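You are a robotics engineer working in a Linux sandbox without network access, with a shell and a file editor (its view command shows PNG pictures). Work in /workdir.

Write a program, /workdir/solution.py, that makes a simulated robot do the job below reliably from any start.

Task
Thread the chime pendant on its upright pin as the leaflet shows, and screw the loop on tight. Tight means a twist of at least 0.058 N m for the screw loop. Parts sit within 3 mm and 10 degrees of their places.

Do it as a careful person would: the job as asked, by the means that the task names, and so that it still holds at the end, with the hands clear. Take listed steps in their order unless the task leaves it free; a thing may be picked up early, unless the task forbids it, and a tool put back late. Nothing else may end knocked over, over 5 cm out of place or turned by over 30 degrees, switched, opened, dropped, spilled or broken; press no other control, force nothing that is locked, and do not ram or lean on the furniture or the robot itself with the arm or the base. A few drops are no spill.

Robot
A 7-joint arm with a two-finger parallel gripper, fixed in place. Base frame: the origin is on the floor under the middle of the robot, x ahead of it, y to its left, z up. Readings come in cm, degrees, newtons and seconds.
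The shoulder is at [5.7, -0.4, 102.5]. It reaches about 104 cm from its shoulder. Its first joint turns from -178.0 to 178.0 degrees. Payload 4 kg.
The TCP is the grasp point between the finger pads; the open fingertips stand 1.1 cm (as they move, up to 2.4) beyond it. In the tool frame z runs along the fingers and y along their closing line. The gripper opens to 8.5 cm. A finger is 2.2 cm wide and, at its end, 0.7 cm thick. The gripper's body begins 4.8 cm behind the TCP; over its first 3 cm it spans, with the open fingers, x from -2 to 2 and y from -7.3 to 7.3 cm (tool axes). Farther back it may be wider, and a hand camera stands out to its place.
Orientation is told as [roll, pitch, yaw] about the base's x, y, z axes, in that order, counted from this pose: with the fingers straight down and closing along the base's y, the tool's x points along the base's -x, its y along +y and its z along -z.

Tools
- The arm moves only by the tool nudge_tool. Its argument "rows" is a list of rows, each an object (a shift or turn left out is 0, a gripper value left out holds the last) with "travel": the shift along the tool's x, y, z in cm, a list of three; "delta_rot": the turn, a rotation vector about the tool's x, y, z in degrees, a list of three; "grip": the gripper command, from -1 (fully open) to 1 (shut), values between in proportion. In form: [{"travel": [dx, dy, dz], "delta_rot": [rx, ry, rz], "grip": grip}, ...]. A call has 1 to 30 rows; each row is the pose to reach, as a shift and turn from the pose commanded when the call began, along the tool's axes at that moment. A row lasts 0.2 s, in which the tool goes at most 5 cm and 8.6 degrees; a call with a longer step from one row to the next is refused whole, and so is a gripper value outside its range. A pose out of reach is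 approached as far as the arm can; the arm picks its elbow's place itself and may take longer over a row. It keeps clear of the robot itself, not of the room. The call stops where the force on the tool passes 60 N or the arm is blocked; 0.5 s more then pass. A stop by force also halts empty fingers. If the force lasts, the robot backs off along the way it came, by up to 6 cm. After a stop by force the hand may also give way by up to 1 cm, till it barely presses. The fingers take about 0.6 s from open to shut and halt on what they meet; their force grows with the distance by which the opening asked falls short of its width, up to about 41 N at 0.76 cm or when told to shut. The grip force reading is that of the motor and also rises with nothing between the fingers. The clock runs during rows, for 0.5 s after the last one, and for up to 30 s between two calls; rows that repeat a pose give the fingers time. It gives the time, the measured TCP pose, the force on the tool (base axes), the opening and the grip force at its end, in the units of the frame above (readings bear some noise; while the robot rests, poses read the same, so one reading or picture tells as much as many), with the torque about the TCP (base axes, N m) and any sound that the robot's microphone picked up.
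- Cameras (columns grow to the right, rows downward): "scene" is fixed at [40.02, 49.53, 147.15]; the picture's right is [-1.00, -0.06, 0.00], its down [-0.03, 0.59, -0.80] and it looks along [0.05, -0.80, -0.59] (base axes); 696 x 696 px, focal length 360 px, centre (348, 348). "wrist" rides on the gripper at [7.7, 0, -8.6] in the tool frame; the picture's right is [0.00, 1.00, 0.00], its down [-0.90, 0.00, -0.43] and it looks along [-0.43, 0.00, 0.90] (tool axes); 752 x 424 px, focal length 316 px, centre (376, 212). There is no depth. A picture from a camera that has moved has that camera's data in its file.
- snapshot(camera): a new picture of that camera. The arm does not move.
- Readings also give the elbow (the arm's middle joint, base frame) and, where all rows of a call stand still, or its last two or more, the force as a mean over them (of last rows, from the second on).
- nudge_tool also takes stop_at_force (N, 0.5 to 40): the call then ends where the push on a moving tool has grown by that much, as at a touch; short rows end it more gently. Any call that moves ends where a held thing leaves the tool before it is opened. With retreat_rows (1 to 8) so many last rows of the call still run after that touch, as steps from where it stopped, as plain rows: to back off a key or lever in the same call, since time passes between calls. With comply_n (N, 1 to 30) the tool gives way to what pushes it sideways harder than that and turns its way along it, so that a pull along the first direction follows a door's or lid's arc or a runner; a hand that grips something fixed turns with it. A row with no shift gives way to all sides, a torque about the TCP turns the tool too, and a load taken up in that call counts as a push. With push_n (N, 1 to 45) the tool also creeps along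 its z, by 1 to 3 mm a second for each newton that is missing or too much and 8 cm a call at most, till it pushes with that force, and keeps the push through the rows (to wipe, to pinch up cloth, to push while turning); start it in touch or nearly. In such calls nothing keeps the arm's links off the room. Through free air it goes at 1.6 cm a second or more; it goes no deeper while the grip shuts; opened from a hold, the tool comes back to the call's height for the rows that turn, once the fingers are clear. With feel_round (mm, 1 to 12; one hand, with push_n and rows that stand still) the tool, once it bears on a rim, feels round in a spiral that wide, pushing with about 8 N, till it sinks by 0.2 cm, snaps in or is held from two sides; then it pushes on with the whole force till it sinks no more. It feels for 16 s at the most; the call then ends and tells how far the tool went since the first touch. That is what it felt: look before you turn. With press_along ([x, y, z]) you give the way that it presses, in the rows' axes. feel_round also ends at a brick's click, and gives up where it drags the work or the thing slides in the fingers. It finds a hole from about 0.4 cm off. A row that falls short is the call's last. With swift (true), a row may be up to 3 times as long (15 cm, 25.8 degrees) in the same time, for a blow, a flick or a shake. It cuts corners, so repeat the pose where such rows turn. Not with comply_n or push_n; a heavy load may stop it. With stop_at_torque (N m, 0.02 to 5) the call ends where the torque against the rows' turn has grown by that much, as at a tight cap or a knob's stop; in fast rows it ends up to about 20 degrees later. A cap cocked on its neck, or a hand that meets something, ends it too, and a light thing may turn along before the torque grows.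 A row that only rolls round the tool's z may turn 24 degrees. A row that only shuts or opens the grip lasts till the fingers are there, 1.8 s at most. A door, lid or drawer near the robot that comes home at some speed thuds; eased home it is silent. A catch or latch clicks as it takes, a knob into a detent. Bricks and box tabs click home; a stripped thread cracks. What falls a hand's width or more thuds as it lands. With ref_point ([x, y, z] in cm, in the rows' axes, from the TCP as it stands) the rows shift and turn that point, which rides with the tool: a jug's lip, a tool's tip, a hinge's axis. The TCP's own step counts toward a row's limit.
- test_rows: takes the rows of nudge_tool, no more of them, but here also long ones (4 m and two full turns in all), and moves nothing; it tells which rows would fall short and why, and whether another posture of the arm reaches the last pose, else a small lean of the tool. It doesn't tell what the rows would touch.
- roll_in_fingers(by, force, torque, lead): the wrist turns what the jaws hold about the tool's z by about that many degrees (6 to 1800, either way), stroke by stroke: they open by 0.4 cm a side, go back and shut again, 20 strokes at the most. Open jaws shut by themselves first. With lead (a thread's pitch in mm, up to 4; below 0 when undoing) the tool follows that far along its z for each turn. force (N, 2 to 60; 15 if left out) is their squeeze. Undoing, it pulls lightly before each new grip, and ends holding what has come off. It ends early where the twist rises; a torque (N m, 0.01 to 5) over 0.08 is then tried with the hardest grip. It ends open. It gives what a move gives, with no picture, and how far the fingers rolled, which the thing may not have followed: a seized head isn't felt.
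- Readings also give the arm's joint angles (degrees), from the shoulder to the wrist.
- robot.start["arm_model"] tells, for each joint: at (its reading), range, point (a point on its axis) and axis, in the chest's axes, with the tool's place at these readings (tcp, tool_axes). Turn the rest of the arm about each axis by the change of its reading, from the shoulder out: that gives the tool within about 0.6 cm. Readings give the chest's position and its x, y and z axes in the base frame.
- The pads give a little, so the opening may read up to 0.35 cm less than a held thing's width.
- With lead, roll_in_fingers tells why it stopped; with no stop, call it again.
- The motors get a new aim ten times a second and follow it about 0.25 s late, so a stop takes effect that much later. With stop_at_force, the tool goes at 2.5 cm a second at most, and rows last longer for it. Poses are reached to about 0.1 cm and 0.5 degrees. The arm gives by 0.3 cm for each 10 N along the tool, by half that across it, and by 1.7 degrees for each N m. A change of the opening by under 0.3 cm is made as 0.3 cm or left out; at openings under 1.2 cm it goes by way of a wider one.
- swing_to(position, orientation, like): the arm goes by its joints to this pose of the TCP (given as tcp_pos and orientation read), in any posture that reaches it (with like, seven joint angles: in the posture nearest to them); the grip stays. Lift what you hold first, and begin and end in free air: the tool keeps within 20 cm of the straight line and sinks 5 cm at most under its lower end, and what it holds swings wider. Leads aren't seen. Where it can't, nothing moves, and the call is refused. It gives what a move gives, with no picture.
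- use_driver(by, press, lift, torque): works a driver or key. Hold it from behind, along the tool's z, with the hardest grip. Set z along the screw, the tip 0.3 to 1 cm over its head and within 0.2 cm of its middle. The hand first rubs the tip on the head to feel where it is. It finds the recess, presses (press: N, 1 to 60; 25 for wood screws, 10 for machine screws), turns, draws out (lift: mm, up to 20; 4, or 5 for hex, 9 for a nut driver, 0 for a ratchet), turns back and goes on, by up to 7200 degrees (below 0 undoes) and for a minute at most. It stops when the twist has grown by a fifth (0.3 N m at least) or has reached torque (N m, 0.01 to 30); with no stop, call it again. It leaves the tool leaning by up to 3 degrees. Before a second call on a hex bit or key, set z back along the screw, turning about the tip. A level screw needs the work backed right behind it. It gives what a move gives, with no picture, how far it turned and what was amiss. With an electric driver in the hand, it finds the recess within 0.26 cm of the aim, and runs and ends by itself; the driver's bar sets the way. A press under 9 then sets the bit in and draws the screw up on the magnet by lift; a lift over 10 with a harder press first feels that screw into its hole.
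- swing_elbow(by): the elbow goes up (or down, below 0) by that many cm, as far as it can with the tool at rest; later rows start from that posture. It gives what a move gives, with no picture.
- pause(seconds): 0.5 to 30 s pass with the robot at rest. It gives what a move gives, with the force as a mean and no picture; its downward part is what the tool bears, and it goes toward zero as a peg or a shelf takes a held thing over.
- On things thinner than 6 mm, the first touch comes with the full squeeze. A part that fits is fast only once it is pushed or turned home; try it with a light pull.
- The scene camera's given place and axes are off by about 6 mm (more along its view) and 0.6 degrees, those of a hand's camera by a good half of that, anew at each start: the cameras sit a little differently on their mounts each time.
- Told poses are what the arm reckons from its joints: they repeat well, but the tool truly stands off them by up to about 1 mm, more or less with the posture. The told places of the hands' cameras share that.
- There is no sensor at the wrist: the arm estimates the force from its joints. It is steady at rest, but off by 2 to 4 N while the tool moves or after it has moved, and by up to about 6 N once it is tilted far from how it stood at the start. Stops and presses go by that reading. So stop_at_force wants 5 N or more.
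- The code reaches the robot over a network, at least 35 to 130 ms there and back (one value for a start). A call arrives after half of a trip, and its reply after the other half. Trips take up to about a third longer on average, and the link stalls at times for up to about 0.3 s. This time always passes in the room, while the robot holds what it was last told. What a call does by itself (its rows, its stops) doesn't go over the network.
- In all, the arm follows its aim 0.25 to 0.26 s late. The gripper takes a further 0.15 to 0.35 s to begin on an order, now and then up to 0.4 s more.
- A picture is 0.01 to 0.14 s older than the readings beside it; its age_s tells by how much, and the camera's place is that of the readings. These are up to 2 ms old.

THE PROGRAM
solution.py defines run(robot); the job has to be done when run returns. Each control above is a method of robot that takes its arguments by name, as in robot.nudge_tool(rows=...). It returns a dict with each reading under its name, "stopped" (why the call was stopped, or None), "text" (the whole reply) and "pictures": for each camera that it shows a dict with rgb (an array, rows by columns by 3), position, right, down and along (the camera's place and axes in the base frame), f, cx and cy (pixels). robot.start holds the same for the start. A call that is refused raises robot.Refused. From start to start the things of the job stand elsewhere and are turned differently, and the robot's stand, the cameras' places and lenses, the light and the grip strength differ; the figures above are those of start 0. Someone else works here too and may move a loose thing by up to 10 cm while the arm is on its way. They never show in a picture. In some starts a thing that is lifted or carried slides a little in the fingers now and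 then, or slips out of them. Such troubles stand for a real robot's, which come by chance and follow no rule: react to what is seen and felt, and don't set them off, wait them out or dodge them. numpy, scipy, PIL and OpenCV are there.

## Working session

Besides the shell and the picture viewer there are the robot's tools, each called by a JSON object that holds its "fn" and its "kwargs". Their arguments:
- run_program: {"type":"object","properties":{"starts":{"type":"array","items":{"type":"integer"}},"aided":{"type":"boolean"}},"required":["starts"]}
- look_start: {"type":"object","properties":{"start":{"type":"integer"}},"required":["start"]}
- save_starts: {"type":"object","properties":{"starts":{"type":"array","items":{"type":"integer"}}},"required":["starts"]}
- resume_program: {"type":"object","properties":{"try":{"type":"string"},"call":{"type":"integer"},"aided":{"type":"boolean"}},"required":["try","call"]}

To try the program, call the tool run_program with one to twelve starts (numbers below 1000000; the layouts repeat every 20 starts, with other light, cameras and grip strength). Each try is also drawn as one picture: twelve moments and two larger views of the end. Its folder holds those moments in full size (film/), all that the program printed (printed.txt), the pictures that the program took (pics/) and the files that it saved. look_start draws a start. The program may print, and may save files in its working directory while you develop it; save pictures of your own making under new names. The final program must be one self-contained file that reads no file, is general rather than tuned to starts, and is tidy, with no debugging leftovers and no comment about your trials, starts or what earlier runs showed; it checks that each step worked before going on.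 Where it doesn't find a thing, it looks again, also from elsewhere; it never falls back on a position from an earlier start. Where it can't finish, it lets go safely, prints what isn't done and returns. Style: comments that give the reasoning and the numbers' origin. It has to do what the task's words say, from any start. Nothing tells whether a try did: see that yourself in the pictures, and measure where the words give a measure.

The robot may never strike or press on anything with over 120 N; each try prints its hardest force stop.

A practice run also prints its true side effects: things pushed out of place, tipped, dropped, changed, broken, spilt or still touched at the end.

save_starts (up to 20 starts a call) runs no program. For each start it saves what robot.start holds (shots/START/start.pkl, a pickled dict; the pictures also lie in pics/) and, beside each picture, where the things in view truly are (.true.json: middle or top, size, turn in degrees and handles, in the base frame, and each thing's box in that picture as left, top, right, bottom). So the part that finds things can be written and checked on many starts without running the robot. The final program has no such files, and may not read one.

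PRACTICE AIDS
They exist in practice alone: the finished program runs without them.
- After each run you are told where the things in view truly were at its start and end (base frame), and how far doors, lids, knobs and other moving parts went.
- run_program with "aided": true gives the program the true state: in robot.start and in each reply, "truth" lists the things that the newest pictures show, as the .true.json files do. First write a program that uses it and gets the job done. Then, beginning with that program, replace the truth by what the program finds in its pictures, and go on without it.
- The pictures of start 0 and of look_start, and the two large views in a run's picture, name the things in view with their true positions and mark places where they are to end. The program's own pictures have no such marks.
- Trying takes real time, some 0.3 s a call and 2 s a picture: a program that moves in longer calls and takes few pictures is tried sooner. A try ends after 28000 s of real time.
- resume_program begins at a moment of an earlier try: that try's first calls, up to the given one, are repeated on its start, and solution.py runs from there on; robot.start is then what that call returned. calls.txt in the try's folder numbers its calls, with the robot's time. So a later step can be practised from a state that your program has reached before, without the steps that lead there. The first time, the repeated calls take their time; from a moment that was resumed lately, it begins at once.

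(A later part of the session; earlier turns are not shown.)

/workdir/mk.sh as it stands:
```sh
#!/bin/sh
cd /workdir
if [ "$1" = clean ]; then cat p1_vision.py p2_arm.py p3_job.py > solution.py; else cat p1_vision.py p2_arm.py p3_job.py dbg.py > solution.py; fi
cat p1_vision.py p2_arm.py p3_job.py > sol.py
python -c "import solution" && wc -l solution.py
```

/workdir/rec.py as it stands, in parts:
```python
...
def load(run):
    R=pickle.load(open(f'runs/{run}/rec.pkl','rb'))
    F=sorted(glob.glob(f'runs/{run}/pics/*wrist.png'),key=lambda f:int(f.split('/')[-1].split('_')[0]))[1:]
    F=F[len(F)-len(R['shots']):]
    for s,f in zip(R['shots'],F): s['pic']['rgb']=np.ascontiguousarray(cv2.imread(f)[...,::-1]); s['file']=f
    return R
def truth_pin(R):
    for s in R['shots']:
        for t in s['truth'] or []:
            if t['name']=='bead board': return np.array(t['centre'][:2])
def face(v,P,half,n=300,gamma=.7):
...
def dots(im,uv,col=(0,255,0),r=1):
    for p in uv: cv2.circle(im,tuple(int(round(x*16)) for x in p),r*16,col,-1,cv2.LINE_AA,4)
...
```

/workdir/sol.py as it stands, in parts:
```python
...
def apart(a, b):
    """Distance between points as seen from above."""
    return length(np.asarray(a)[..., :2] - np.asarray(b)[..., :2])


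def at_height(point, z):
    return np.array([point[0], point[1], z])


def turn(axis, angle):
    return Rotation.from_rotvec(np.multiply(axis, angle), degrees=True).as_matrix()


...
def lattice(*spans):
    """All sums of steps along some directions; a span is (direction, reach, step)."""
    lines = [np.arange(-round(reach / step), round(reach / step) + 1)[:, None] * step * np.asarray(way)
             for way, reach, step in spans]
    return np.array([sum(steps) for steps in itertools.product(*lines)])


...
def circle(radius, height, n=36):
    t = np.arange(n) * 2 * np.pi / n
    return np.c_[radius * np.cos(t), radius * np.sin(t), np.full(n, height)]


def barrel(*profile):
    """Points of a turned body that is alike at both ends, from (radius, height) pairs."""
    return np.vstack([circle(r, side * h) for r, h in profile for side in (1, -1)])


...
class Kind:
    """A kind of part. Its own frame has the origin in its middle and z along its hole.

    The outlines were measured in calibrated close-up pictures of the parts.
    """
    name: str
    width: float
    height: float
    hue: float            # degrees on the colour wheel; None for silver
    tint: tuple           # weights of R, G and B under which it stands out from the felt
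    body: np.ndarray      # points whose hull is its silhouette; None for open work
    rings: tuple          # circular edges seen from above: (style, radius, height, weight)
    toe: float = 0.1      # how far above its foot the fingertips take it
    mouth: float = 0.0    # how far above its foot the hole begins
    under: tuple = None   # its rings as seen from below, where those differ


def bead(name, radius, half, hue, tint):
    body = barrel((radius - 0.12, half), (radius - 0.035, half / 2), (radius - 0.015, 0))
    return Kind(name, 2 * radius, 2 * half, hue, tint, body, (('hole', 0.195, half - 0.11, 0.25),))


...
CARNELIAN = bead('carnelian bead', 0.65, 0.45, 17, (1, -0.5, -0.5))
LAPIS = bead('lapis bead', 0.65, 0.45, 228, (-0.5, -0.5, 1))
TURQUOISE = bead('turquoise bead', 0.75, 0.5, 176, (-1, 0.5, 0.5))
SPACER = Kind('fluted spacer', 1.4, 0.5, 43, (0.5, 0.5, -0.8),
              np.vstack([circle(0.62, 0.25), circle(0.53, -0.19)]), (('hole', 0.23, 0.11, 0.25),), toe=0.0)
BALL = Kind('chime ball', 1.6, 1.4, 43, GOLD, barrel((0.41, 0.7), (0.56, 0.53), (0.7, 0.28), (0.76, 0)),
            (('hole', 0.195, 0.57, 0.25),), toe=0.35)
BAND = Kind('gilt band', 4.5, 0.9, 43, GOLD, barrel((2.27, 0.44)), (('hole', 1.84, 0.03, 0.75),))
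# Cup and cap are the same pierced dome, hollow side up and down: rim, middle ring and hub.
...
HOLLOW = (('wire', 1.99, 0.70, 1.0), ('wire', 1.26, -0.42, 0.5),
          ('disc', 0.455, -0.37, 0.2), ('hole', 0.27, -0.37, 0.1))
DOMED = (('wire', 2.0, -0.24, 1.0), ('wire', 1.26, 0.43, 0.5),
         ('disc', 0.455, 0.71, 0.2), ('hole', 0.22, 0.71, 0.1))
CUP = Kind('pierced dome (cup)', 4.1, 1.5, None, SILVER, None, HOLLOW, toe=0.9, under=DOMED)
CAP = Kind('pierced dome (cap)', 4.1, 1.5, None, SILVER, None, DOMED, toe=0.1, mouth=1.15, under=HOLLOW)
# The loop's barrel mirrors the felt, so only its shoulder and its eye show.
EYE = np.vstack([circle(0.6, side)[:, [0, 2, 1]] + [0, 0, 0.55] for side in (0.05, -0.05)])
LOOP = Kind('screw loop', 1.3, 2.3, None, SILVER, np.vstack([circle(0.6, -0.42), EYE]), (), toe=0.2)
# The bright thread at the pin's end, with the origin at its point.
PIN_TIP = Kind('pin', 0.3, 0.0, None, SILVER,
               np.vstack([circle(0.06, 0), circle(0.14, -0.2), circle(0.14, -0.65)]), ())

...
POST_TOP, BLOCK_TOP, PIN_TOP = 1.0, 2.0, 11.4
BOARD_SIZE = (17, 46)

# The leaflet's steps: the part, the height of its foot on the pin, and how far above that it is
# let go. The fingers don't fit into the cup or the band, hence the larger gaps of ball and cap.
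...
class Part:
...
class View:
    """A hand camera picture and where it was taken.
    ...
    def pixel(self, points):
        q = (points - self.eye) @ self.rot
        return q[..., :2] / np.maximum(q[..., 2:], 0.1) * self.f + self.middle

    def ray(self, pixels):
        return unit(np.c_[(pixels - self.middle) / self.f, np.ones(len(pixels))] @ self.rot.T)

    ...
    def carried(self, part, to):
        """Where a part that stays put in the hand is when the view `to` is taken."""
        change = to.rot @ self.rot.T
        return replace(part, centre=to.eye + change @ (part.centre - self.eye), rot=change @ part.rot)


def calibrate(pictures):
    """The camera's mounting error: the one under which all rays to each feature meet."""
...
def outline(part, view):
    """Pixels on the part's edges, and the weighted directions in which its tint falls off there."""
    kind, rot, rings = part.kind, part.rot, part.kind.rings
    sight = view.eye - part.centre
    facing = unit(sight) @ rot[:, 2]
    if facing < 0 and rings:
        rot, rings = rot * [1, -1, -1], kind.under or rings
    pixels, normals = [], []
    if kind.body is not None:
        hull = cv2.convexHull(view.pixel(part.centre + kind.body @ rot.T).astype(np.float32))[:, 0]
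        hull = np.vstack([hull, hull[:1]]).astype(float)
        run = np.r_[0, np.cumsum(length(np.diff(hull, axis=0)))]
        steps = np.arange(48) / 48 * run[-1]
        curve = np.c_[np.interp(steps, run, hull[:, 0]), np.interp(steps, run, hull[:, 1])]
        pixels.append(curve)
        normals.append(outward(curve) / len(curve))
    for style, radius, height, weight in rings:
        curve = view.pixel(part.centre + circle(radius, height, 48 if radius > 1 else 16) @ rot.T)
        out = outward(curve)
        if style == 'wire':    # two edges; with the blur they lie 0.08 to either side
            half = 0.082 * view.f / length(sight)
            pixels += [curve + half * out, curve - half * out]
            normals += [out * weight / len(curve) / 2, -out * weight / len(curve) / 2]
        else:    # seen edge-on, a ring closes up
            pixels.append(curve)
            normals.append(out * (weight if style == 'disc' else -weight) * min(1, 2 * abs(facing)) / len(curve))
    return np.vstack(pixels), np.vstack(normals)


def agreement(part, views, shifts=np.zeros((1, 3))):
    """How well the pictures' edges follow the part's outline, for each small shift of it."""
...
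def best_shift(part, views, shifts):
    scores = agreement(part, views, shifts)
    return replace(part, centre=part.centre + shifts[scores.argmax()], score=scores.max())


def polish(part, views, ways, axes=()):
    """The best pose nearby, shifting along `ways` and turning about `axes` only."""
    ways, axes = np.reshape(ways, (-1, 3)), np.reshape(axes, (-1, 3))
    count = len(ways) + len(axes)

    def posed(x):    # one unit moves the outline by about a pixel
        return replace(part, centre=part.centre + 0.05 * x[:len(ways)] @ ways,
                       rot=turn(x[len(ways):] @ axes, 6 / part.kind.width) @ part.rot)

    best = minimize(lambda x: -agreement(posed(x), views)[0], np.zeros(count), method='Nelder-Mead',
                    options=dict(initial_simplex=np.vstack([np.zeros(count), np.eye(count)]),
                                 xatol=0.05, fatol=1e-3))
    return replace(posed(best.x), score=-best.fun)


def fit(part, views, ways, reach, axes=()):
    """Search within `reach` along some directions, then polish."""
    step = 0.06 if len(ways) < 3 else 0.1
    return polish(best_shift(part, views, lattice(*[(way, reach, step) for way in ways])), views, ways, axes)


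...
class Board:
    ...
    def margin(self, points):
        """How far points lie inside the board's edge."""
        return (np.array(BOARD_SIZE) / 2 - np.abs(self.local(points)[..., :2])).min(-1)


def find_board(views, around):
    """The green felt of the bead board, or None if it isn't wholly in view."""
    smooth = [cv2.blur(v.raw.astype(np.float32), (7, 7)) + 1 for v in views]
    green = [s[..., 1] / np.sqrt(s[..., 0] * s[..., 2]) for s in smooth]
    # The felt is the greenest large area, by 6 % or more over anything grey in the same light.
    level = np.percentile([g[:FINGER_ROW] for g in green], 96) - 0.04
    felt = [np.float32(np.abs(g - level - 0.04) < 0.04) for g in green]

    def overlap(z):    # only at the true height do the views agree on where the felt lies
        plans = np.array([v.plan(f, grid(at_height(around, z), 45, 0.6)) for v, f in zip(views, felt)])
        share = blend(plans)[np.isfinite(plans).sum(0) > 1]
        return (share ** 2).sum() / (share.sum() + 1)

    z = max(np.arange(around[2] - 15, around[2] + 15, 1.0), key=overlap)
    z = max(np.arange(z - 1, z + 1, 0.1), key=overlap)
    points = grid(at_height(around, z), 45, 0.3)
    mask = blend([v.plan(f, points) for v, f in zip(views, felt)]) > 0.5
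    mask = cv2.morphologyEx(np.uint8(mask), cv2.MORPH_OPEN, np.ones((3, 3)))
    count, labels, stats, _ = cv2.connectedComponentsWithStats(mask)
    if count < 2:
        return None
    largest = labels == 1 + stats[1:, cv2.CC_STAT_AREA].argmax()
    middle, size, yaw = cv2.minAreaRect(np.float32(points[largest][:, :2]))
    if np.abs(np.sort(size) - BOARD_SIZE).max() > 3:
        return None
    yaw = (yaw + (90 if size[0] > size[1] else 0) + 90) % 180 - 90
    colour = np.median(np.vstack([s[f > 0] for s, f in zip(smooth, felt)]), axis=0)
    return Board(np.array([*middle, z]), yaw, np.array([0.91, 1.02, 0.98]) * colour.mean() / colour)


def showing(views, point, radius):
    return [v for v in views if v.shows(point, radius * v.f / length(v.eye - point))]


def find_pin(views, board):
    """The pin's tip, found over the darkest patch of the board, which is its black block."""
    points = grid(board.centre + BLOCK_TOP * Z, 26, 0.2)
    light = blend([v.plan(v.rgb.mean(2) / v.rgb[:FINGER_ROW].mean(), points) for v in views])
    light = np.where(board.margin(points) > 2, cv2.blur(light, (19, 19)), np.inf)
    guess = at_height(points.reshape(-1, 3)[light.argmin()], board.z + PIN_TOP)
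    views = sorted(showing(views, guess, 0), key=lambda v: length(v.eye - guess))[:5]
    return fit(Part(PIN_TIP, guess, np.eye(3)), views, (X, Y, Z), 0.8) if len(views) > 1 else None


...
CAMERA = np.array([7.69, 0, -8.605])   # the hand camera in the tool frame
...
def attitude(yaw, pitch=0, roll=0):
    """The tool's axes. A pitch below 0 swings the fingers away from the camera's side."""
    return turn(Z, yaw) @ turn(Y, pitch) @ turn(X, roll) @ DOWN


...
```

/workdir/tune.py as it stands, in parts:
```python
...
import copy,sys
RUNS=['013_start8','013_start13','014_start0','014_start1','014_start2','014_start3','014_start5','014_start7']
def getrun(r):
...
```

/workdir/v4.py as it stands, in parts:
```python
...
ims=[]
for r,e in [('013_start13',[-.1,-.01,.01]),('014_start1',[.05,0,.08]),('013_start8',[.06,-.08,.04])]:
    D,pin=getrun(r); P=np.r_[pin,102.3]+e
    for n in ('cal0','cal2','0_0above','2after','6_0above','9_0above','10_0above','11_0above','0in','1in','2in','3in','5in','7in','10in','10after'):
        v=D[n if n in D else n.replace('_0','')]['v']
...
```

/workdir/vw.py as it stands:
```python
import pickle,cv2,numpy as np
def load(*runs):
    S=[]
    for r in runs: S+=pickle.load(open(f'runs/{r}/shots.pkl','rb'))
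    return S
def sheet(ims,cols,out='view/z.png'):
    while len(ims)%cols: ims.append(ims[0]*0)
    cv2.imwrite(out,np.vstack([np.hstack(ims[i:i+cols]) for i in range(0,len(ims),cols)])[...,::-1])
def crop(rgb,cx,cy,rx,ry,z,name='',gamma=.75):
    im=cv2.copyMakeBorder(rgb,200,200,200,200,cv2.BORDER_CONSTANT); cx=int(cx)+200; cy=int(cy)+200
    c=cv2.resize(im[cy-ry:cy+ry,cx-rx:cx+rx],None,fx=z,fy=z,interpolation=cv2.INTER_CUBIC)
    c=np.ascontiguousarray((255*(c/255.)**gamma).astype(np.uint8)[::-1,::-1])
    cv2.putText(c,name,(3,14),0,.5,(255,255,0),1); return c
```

View /workdir/view/z.png

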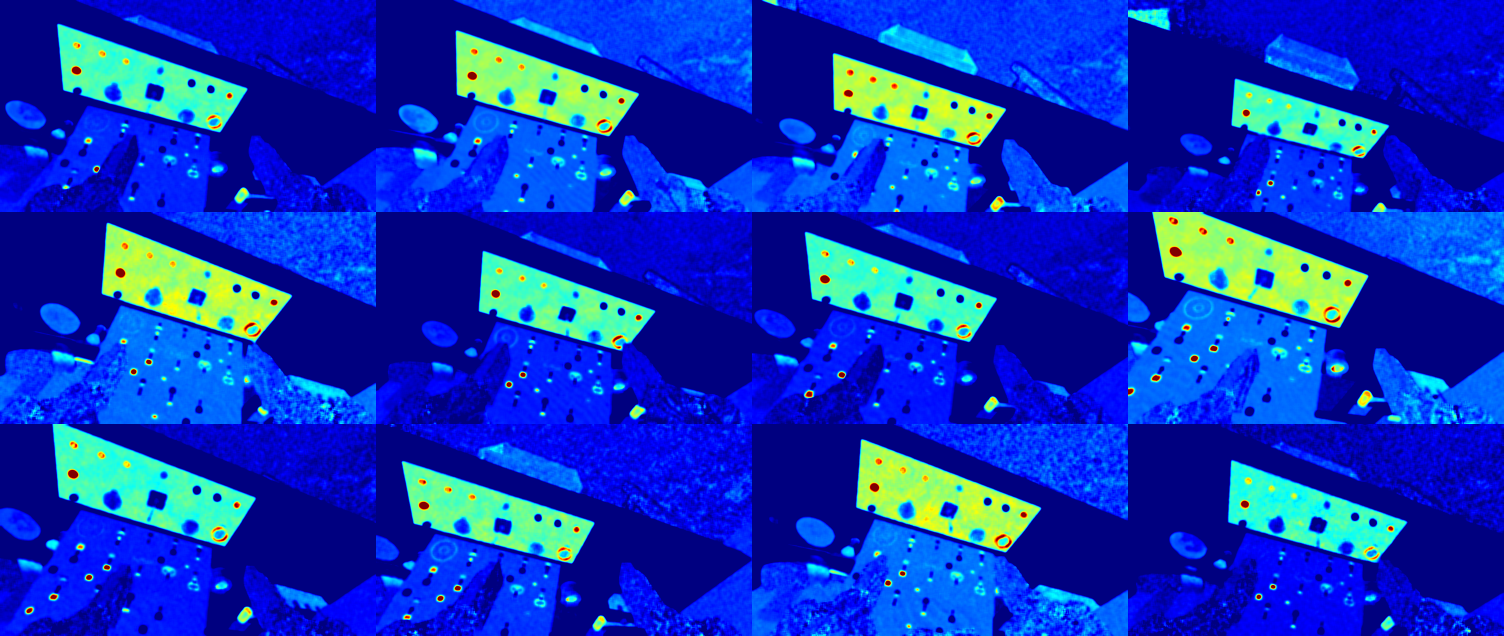

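```bash
cd /workdir && python - <<'E'
s=open('p1_vision.py').read()
a=s.index('def find_board'); b=s.index('def showing')
s=s[:a]+'''def find_board(view):
    """The green felt of the bead board, or None if it isn't wholly in view.

    Its outline is cast onto a level plane; the known size then gives the distance.
    """
    smooth = cv2.blur(view.raw.astype(np.float32), (5, 5)) + 1
    green = smooth[..., 1] / np.sqrt(smooth[..., 0] * smooth[..., 2])    # hardly minds warm or cold light
    for level in (1.03, 1.05, 1.015, 1.07, 1.0, 1.09):    # grey gives about 0.99, the felt 0.08 more
        mask = cv2.morphologyEx(np.uint8(green > level), cv2.MORPH_OPEN, np.ones((5, 5)))
        for contour in cv2.findContours(mask, cv2.RETR_EXTERNAL, cv2.CHAIN_APPROX_SIMPLE)[0]:
            pixels = contour[:, 0]
            if cv2.contourArea(contour) < 8000 or pixels.min() < 2 or (pixels + 2 >= mask.shape[::-1]).any():
                continue
            rays = view.ray(pixels)
            flat = np.float32(rays[:, :2] / -rays[:, 2:])
            middle, size, yaw = cv2.minAreaRect(flat)
            depth = BOARD_SIZE[1] / max(size)
            if abs(min(size) * depth - BOARD_SIZE[0]) < 1.2 and cv2.contourArea(flat) > 0.85 * np.prod(size):
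                inside = cv2.drawContours(np.zeros_like(mask), [contour], 0, 1, cv2.FILLED)
                colour = np.median(smooth[inside > 0], axis=0)
                return Board(view.eye + depth * np.array([*middle, -1]),
                             (yaw + (90 if size[0] > size[1] else 0) + 90) % 180 - 90,
                             FELT_COLOUR * colour.mean() / colour)
    return None


'''+s[b:]
s=s.replace("BOARD_SIZE = (17, 46)\n","BOARD_SIZE = (17, 46)\nFELT_COLOUR = np.array([0.91, 1.02, 0.98])    # R, G and B in white light\n")
s=s.replace('''    light = np.where(board.margin(points) > 2, cv2.blur(light, (19, 19)), np.inf)
''','''    light = np.where(board.margin(points) > 2, cv2.blur(np.where(light > 0, light, 1), (19, 19)), np.inf)
''')
s=s.replace("0.75, 0.5, 176,","0.75, 0.5, 184,")
open('p1_vision.py','w').write(s)
E
./mk.sh; cat > t2.py <<'E'
from rec import *
from sol import *
import time,os
old=pickle.load(open('mounts.pkl','rb')); M={}
for s in range(12):
    R=load(f'015_start{s}'); pin=truth_pin(R); S=R['shots']
    B=[find_board(View(x['pic'])) for x in S[:-9]]
    print(s,[None if b is None else (b.centre-[*pin,90.9]).round(1).tolist()+[round(b.yaw,1)] for b in B])
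    t=time.time(); m=calibrate([x['pic'] for x in S[:1]+S[-9:]]); M[s]=m
    d=np.array([np.array(x['pic']['position'])-attitude(*x['last']['orientation'][::-1])@CAMERA-x['last']['tcp_pos'] for x in S])
    print('   ',m,m-old[s] if s in old else '',round(time.time()-t,1),d.mean(0),d.std(0))
    b=next(b for b in B if b); V=[View(x['pic'],m,balance=b.balance) for x in S[-9:]]; p=find_pin(V,b); print('    pin',p.centre-[*pin,102.3],round(p.score,2))
pickle.dump(M,open('mounts2.pkl','wb'))
E
python t2.py
```

```text
652 solution.py
0 [[0.6, 0.7, -0.2, 0.7], [0.6, 0.6, -0.4, 0.8], None]
    [-0.28 -0.01 -0.15  0.42 -0.26  0.5 ] [ 0.05  0.18 -0.25  0.12 -0.05  0.05] 1.1 [-0.06 -0.01  0.02] [0.02 0.02 0.02]
    pin [ 0.06  0.14 -0.16] 0.86
1 [[0.1, 0.0, 0.1, -0.0], [0.0, 0.1, -0.0, 0.1], None]
    [-0.11 -0.09  0.17 -0.12  0.06  0.  ] [ 0.03 -0.04 -0.01 -0.05 -0.1  -0.02] 1.1 [ 0.04 -0.01  0.  ] [0.02 0.02 0.01]
    pin [ 0.02 -0.01  0.03] 1.2
2 [[0.0, 0.3, 0.2, 0.2], [-0.0, 0.5, 0.3, 0.2], None]
    [-0.22 -0.34  0.44 -0.25 -0.23  0.05] [-0.01 -0.2   0.48  0.12 -0.01  0.07] 1.1 [ 0.08 -0.    0.01] [0.02 0.01 0.01]
    pin [ 0.15 -0.03 -0.07] 1.29
3 [[-0.1, 1.1, -0.3, 0.4], [0.1, 1.3, -0.3, 0.5], None, None, None]
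    [-0.71 -0.17  0.15 -0.31 -0.44  0.23] [-0.07 -0.06  0.07 -0.07  0.04 -0.01] 1.1 [0.06 0.03 0.  ] [0.02 0.02 0.02]
    pin [ 0.06 -0.   -0.13] 1.05
4 [[-0.3, -0.3, 0.2, -0.5], None, None, None, None]
    [ 0.04  0.2   0.48  0.07  0.05 -0.43] [-0.05 -0.09  0.03 -0.11  0.05 -0.1 ] 1.2 [-0.07 -0.04  0.  ] [0.02 0.02 0.02]
    pin [ 0.   -0.16 -0.06] 1.05
5 [[0.1, 0.3, -0.3, -0.0], [0.1, 0.4, -0.2, 0.1], None]
    [-0.1   0.19 -0.05  0.17 -0.22 -0.14] [ 0.01  0.07 -0.03  0.12  0.03  0.06] 0.8 [-0.04  0.03  0.01] [0.02 0.01 0.02]
    pin [ 0.11  0.01 -0.08] 0.89
6 [[0.2, -0.3, -0.5, 0.3], [0.2, -0.1, -0.6, 0.4], None]
    [ 0.13 -0.1  -0.24 -0.51 -0.01  0.31] [-0.01 -0.06 -0.01 -0.08 -0.04  0.02] 1.1 [ 0.08 -0.01  0.  ] [0.01 0.01 0.01]
    pin [ 0.09 -0.03 -0.1 ] 1.1
7 [None, [-0.2, 0.0, 0.1, 0.3], None]
    [ 0.06 -0.2   0.17 -0.36 -0.25  0.19] [ 0.01 -0.14  0.2  -0.11 -0.03  0.06] 1.0 [-0.03 -0.04  0.  ] [0.01 0.02 0.02]
    pin [-0.02 -0.09  0.01] 1.25
8 [None, [0.7, -0.1, 0.1, -0.0], None]
    [-0.05 -0.56 -0.18 -0.03  0.22 -0.12] [-0.01  0.01  0.01  0.01  0.02 -0.09] 1.2 [ 0.03 -0.06 -0.  ] [0.01 0.01 0.01]
    pin [ 0.12 -0.1  -0.06] 0.9
9 [[0.3, -0.8, 0.5, 0.2], [0.2, -0.7, 0.2, 0.2], None]
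    [ 0.18 -0.24  0.4  -0.12  0.32  0.34]  1.1 [ 0.07 -0.03  0.  ] [0.02 0.02 0.02]
    pin [ 0.13 -0.15 -0.  ] 0.61
10 [[0.4, 0.4, -1.0, -0.4], None, None]
    [-0.05  0.05 -1.01  0.01 -0.25 -0.37]  1.3 [ 0.03  0.07 -0.15] [0.06 0.04 0.02]
    pin [-0.06 -0.08 -0.06] 0.9
11 [[-0.3, 0.0, 0.3, 0.0], [-0.4, 0.4, 0.1, 0.3], None]
    [-0.06  0.03  0.67 -0.06 -0.16 -0.02]  1.3 [-0.04  0.03 -0.  ] [0.01 0.02 0.02]
    pin [ 0.02 -0.06 -0.09] 1.14
```

```bash
cd /workdir && cat > t3.py <<'E'
from rec import *
from sol import *
M=pickle.load(open('mounts2.pkl','rb')); ims=[]
for s in (0,4,9):
    R=load(f'015_start{s}'); pin=truth_pin(R); S=R['shots']
    b=next(b for b in (find_board(View(x['pic'])) for x in S) if b); V=[View(x['pic'],M[s],balance=b.balance) for x in S[-9:]]
    p=Part(LOOP,np.array([pin[0]-6.2,pin[1],91.9+1.15]),np.eye(3)); V=showing(V,p.centre,1)
    for v in (V+V)[:7]: ims.append(face(v,p.centre,2,200)[0])
import lib1,vw
for r in ('013_start8','013_start13'):
    D={x['name']:x for x in vw.load(r)}; m=pickle.load(open('mounts.pkl','rb'))[int(r.split('start')[1])]
    for n in ('11_0hover','11_0grip','11above','11in'):
        t=[t for t in D[n]['truth'] if t['name']=='screw loop'][0]; ims.append(face(View(D[n]['pic'],m),np.array(t['centre']),2,200)[0])
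sheet(ims[:28],7); print(t)
E
python t3.py
```

```text
{'name': 'screw loop', 'centre': [50.5, -10.0, 103.1], 'size': [1.3, 1.3, 2.3], 'yaw': -90.0, 'tilt': 0, 'foot_top_z': [102.0, 104.3]}
```

View /workdir/view/z.png

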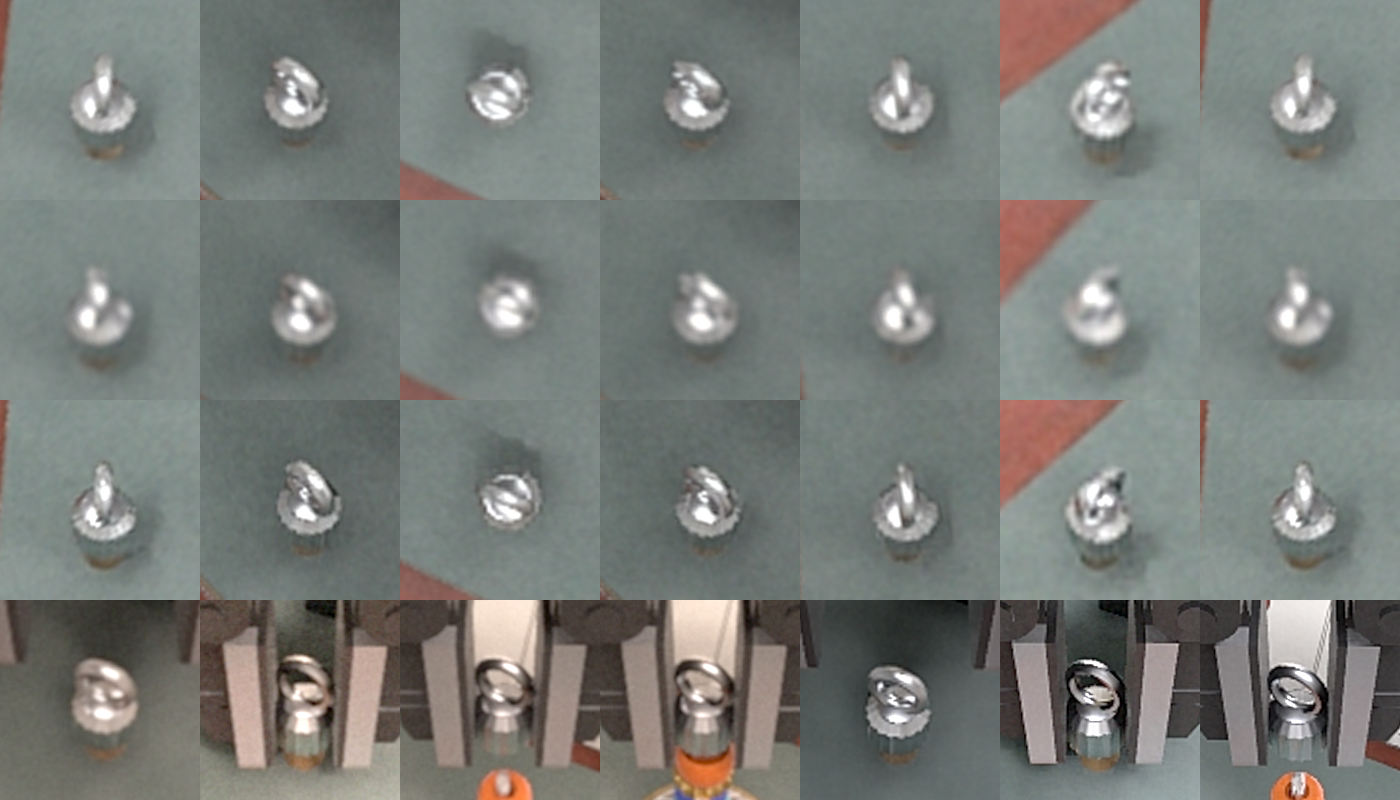

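```bash
cd /workdir && python - <<'E'
s=open('p1_vision.py').read()
s=s.replace("    body: np.ndarray      # points whose hull is its silhouette; None for open work\n","    bodies: tuple         # sets of points whose hulls make its silhouette; none for open work\n")
s=s.replace("hue, tint, body, (('hole', 0.195, half - 0.11, 0.25),))","hue, tint, (body,), (('hole', 0.195, half - 0.11, 0.25),))")
s=s.replace("np.vstack([circle(0.62, 0.25), circle(0.53, -0.19)]), ((","(np.vstack([circle(0.62, 0.25), circle(0.53, -0.19)]),), ((")
s=s.replace("barrel((0.41, 0.7), (0.56, 0.53), (0.7, 0.28), (0.76, 0)),","(barrel((0.41, 0.7), (0.56, 0.53), (0.7, 0.28), (0.76, 0)),),")
s=s.replace("barrel((2.27, 0.44)), ((","(barrel((2.27, 0.44)),), ((")
s=s.replace("SILVER, None, HOLLOW","SILVER, (), HOLLOW").replace("SILVER, None, DOMED","SILVER, (), DOMED")
s=s.replace("np.vstack([circle(0.6, -0.42), EYE]), (), toe","(circle(0.6, -0.42), EYE), (), toe")
s=s.replace("np.vstack([circle(0.06, 0), circle(0.14, -0.2), circle(0.14, -0.65)]), ())","(np.vstack([circle(0.06, 0), circle(0.14, -0.2), circle(0.14, -0.65)]),), ())")
s=s.replace('''    if kind.body is not None:
        hull = cv2.convexHull(view.pixel(part.centre + kind.body @ rot.T)''','''    for body in kind.bodies:
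        hull = cv2.convexHull(view.pixel(part.centre + body @ rot.T)''')
open('p1_vision.py','w').write(s)
E
./mk.sh; cat > t4.py <<'E'
from rec import *
from sol import *
import vw
M=pickle.load(open('mounts2.pkl','rb')); M0=pickle.load(open('mounts.pkl','rb'))
def kind(q):
    r,h,R,t,H=q
    eye=np.vstack([circle(rr,side)[:,[0,2,1]]+[0,0,H] for rr,side in ((R,t*.4),(R,-t*.4),(R-t*.7,t),(R-t*.7,-t))])
    return replace(LOOP,bodies=(circle(r,h),eye))
sets=[]
for s in range(12):
    R=load(f'015_start{s}'); pin=truth_pin(R); S=R['shots']
    b=next(b for b in (find_board(View(x['pic'])) for x in S) if b); V=[View(x['pic'],M[s],balance=b.balance) for x in S[-9:]]
    c=polish(best_shift(Part(CARNELIAN,np.array([pin[0]-5.5,pin[1]+8,92.35]),np.eye(3)),showing(V,np.array([pin[0]-5.5,pin[1]+8,92.35]),1),lattice((X,.3,.1),(Y,.3,.1),(Z,.3,.1))),showing(V,np.array([pin[0]-5.5,pin[1]+8,92.35]),1),(X,Y,Z))
    P=c.centre+[-.7,-8,.7]; sets.append((P,showing(V,P,1)))
rot=turn(Z,0)
for r in (turn(Z,0),turn(Z,90)): print(np.mean([agreement(Part(kind([.6,-.42,.6,.1,.55]),P,r),V)[0] for P,V in sets]))
rot=max((turn(Z,0),turn(Z,90)),key=lambda r:np.mean([agreement(Part(kind([.6,-.42,.6,.1,.55]),P,r),V)[0] for P,V in sets]))
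q=np.array([.6,-.42,.6,.1,.55]); Ps=[P for P,V in sets]
for it in range(3):
    o=minimize(lambda q:-np.mean([agreement(Part(kind(q),P,rot),V)[0] for P,(_,V) in zip(Ps,sets)]),q,method='Nelder-Mead',options=dict(initial_simplex=np.vstack([q,q+np.eye(5)*.05]),xatol=.004,fatol=1e-3)); q=o.x; print(q,o.fun)
    F=[polish(Part(kind(q),P,rot),V,(X,Y,Z)) for P,V in sets]; E=np.array([f.centre-P for f,(P,V) in zip(F,sets)]); print(E.mean(0),E.std(0),np.round([f.score for f in F],2))
    Ps=[f.centre-[0,0,E[:,2].mean()] for f in F]
for r in ('013_start8','013_start13','014_start0','014_start1','014_start2','014_start3','014_start5','014_start7'):
    D={x['name']:x for x in vw.load(r)}; m=M0[int(r.split('start')[1])]; out=[]
    for n in ('11_0top','11_0hover','11_0grip','11above','11_0above','11in'):
        if n not in D: continue
        v=View(D[n]['pic'],m)
        if 'top' in n or 'hover' in n or 'grip' in n:
            t=[t for t in D[n]['truth'] if t['name']=='screw loop'][0]; p=fit(Part(kind(q),at_height(t['centre'],93.05),rot),[v],(X,Y),.3); held,hv=p,v
        else: p=fit(hv.carried(held,v),[v],(X,Y),.3)
        tp,tR=D[n]['pose']; out.append(f"{n[-3:]}{((p.centre-tp)@tR)[:2].round(2) if 'top' not in n else ''}{p.score:.2f}")
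    print(r,*out)
E
python t4.py
```

```text
652 solution.py
0.9979513735522928
1.1802903986466406
[ 0.61 -0.4   0.29  0.09  0.96] -1.5663265212694084
[ 0.03 -0.04  0.02] [0.02 0.02 0.06] [1.65 1.68 1.74 1.66 1.72 1.62 1.64 1.68 1.76 1.66 1.74 1.68]
[ 0.6  -0.36  0.19  0.09  0.87] -1.768309590985555
[ 0.03 -0.09  0.05] [0.02 0.02 0.05] [1.72 1.83 1.83 1.87 1.92 1.83 1.85 1.87 1.96 1.77 1.89 1.82]
[ 0.59 -0.29  0.17  0.09  0.88] -1.8674691023679417
[ 0.04 -0.1   0.02] [0.02 0.02 0.05] [1.75 1.87 1.85 1.89 1.95 1.85 1.9  1.89 1.99 1.81 1.92 1.83]
013_start8 ver[-0.05 -0.21]1.83 rip[-0.11 -0.24]1.14 ove[-0.03 -0.18]0.99 1in[-0.23 -0.21]1.07
013_start13 ver[ 0.07 -0.07]1.46 rip[ 0.08 -0.03]1.15 ove[ 0.1  -0.08]0.84 1in[ 0.22 -0.08]0.99
014_start0 top1.54 ver[0.22 0.09]1.63 rip[ 0.22 -0.11]1.36 ove[ 0.18 -0.09]0.90 1in[ 0.18 -0.08]1.11
014_start1 top1.67 ver[-0.16 -0.08]1.65 rip[ 0.36 -0.19]1.43 ove[0.42 0.05]1.03 1in[0.43 0.08]1.26
014_start2 top1.70 ver[0.08 0.16]1.06 rip[ 0.08 -0.19]1.50 ove[0.14 0.08]1.17 1in[ 0.08 -0.23]1.29
014_start3 top1.47 ver[-0.06 -0.06]1.69 rip[-0.18 -0.06]1.03 ove[ 0.01 -0.1 ]0.85 1in[-0.02 -0.08]1.04
014_start5 top1.45 ver[ 0.03 -0.03]1.59 rip[ 0.02 -0.15]0.98 ove[0.2  0.17]0.94 1in[-0.09 -0.09]0.73
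014_start7 top1.60 ver[ 0.03 -0.08]1.58 rip[ 0.43 -0.12]1.19 ove[0.57 0.07]1.27 1in[0.55 0.02]1.38
```

```bash
cd /workdir && cat > t5.py <<'E'
from rec import *
from sol import *
import vw
M0=pickle.load(open('mounts.pkl','rb')); ims=[]
for r in ('013_start13','014_start1','014_start7'):
    D={x['name']:x for x in vw.load(r)}; m=M0[int(r.split('start')[1])]; out=[]
    for n in ('11_0hover','11_0grip','11above','11_0above','11in'):
        if n not in D: continue
        v=View(D[n]['pic'],m); t=[t for t in D[n]['truth'] if t['name']=='screw loop'][0]; c=np.array(t['centre'])
        if n[-1] in 'rp': c[2]=93.05
        im,to=face(v,c,1.5,360)
        for C in (circle(.65,-1.15),circle(.65,-.42),circle(.5,0)[:,[2,0,1]]+[0,0,.5]): dots(im,to(v.pixel(c+C)))
        ims.append(im)
sheet(ims,4)
E
python t5.py
```

```text
(no output)
```

View /workdir/view/z.png

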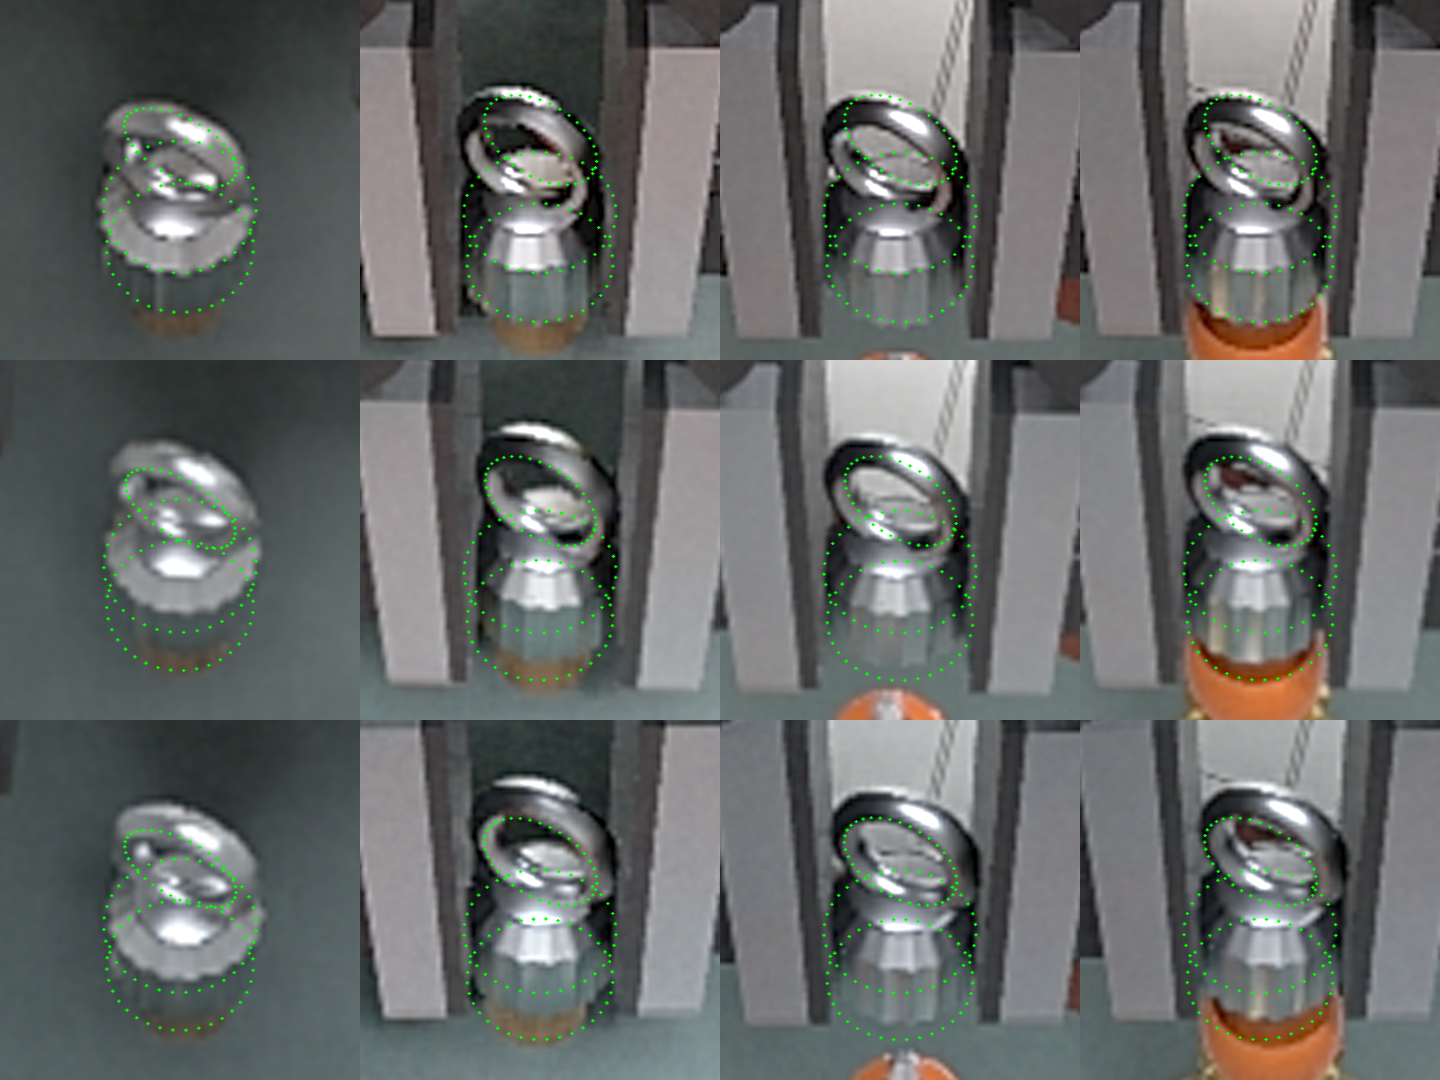

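```bash
cd /workdir && cat > t4.py <<'E'
from rec import *
from sol import *
import vw
M=pickle.load(open('mounts2.pkl','rb')); M0=pickle.load(open('mounts.pkl','rb'))
def kind(r,h,R,t,H,n):
    eye=np.vstack([circle(R,side)[:,[0,2,1]]+[0,0,H] for side in (t,-t)])
    return replace(LOOP,bodies=(circle(r,h),)*n+(eye,))
sets=[]
for s in range(12):
    R=load(f'015_start{s}'); pin=truth_pin(R); S=R['shots']
    b=next(b for b in (find_board(View(x['pic'])) for x in S) if b); V=[View(x['pic'],M[s],balance=b.balance) for x in S[-9:]]
    cs=[]
    for k,o in ((CARNELIAN,(-5.5,8)),(SPACER,(-5.5,-8))):
        P=np.array([*(pin+o),91.9+k.height/2]); cs.append(fit(Part(k,P,np.eye(3)),showing(V,P,1),(X,Y,Z),.3).centre-P)
    P=np.mean(cs,0)+[pin[0]-6.2,pin[1],93.05]; sets.append((P,showing(V,P,1)))
H=[]
for r in ('013_start8','013_start13','014_start0','014_start1','014_start2','014_start3','014_start5','014_start7'):
    D={x['name']:x for x in vw.load(r)}; m=M0[int(r.split('start')[1])]; e=[]
    for n,k in (('10_0hover',CARNELIAN),('11_0hover',LOOP)):
        t=min([t for t in D[n]['truth'] if t['name']==k.name],key=lambda t:apart(t['centre'],D[n]['pose'][0])); e.append((View(D[n]['pic'],m),at_height(t['centre'],91.9+k.height/2)))
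    c=fit(Part(CARNELIAN,e[0][1],np.eye(3)),[e[0][0]],(X,Y),.3).centre-e[0][1]; H.append((e[1][1]+c,[e[1][0]]))
rot=turn(Z,90)
for q in ((.6,-.42,.6,.05,.55,1),(.6,-.38,.62,.1,.5,1),(.6,-.38,.62,.1,.5,2),(.6,-.38,.55,.1,.57,2),(.6,-.33,.55,.1,.6,2)):
    F=[max((fit(Part(kind(*q),P,turn(Z,a)),V,(X,Y,Z),.4,[Z]) for a in (0,45,90,135)),key=lambda p:p.score) for P,V in sets]; E=np.array([f.centre-P for f,(P,V) in zip(F,sets)]); print(q,E.mean(0),E.std(0),np.round([f.score for f in F],1),[round(np.degrees(np.arctan2(f.rot[1,0],f.rot[0,0]))) for f in F])
    F=[fit(Part(kind(*q),P,rot),V,(X,Y),.4) for P,V in H]; E=np.array([f.centre-P for f,(P,V) in zip(F,H)]); print('   hover',E.mean(0),E.std(0),np.round([f.score for f in F],1))
E
python t4.py
```

```text
(0.6, -0.42, 0.6, 0.05, 0.55, 1) [ 0.03 -0.02  0.05] [0.01 0.02 0.02] [1.3 1.4 1.3 1.2 1.3 1.2 1.4 1.3 1.4 1.4 1.3 1.4] [99, 99, 105, 99, 109, 99, 102, 96, 102, 100, 65, 106]
   hover [-0.01  0.02  0.  ] [0.03 0.02 0.  ] [1.7 1.8 1.6 1.7 1.7 1.6 1.7 1.6]
(0.6, -0.38, 0.62, 0.1, 0.5, 1) [-0.02 -0.03  0.02] [0.02 0.03 0.06] [1.3 1.3 1.3 1.2 1.3 1.1 1.3 1.2 1.4 1.2 1.3 1.3] [76, 100, 66, 27, 49, 54, 68, 68, 69, 66, 69, -116]
   hover [-0.02  0.01  0.  ] [0.02 0.02 0.  ] [1.5 1.5 1.4 1.5 1.6 1.5 1.5 1.5]
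(0.6, -0.38, 0.62, 0.1, 0.5, 2) [-0.01 -0.03  0.03] [0.01 0.02 0.04] [2.1 2.2 2.1 2.  2.2 1.9 2.1 2.1 2.3 2.  2.1 2.2] [78, 33, 26, 26, 63, 51, 69, 30, 69, 65, 69, 64]
   hover [-0.02  0.01  0.  ] [0.03 0.02 0.  ] [2.4 2.3 2.2 2.4 2.4 2.3 2.4 2.3]
(0.6, -0.38, 0.55, 0.1, 0.57, 2) [ 0.01 -0.02 -0.  ] [0.02 0.02 0.05] [2.2 2.3 2.2 2.  2.2 1.9 2.2 2.2 2.3 2.1 2.2 2.2] [91, 94, 96, 31, 31, 53, 97, 92, 71, 96, 63, 26]
   hover [-0.03  0.02  0.  ] [0.03 0.02 0.  ] [2.6 2.7 2.4 2.6 2.6 2.6 2.6 2.5]
(0.6, -0.33, 0.55, 0.1, 0.6, 2) [ 0.01 -0.02 -0.05] [0.02 0.02 0.06] [2.2 2.3 2.2 2.  2.2 1.9 2.2 2.2 2.3 2.1 2.2 2.3] [94, 96, 96, 31, 31, 53, 99, 93, 71, 97, 63, 26]
   hover [-0.05  0.01  0.  ] [0.03 0.02 0.  ] [2.6 2.7 2.4 2.7 2.6 2.6 2.6 2.4]
```

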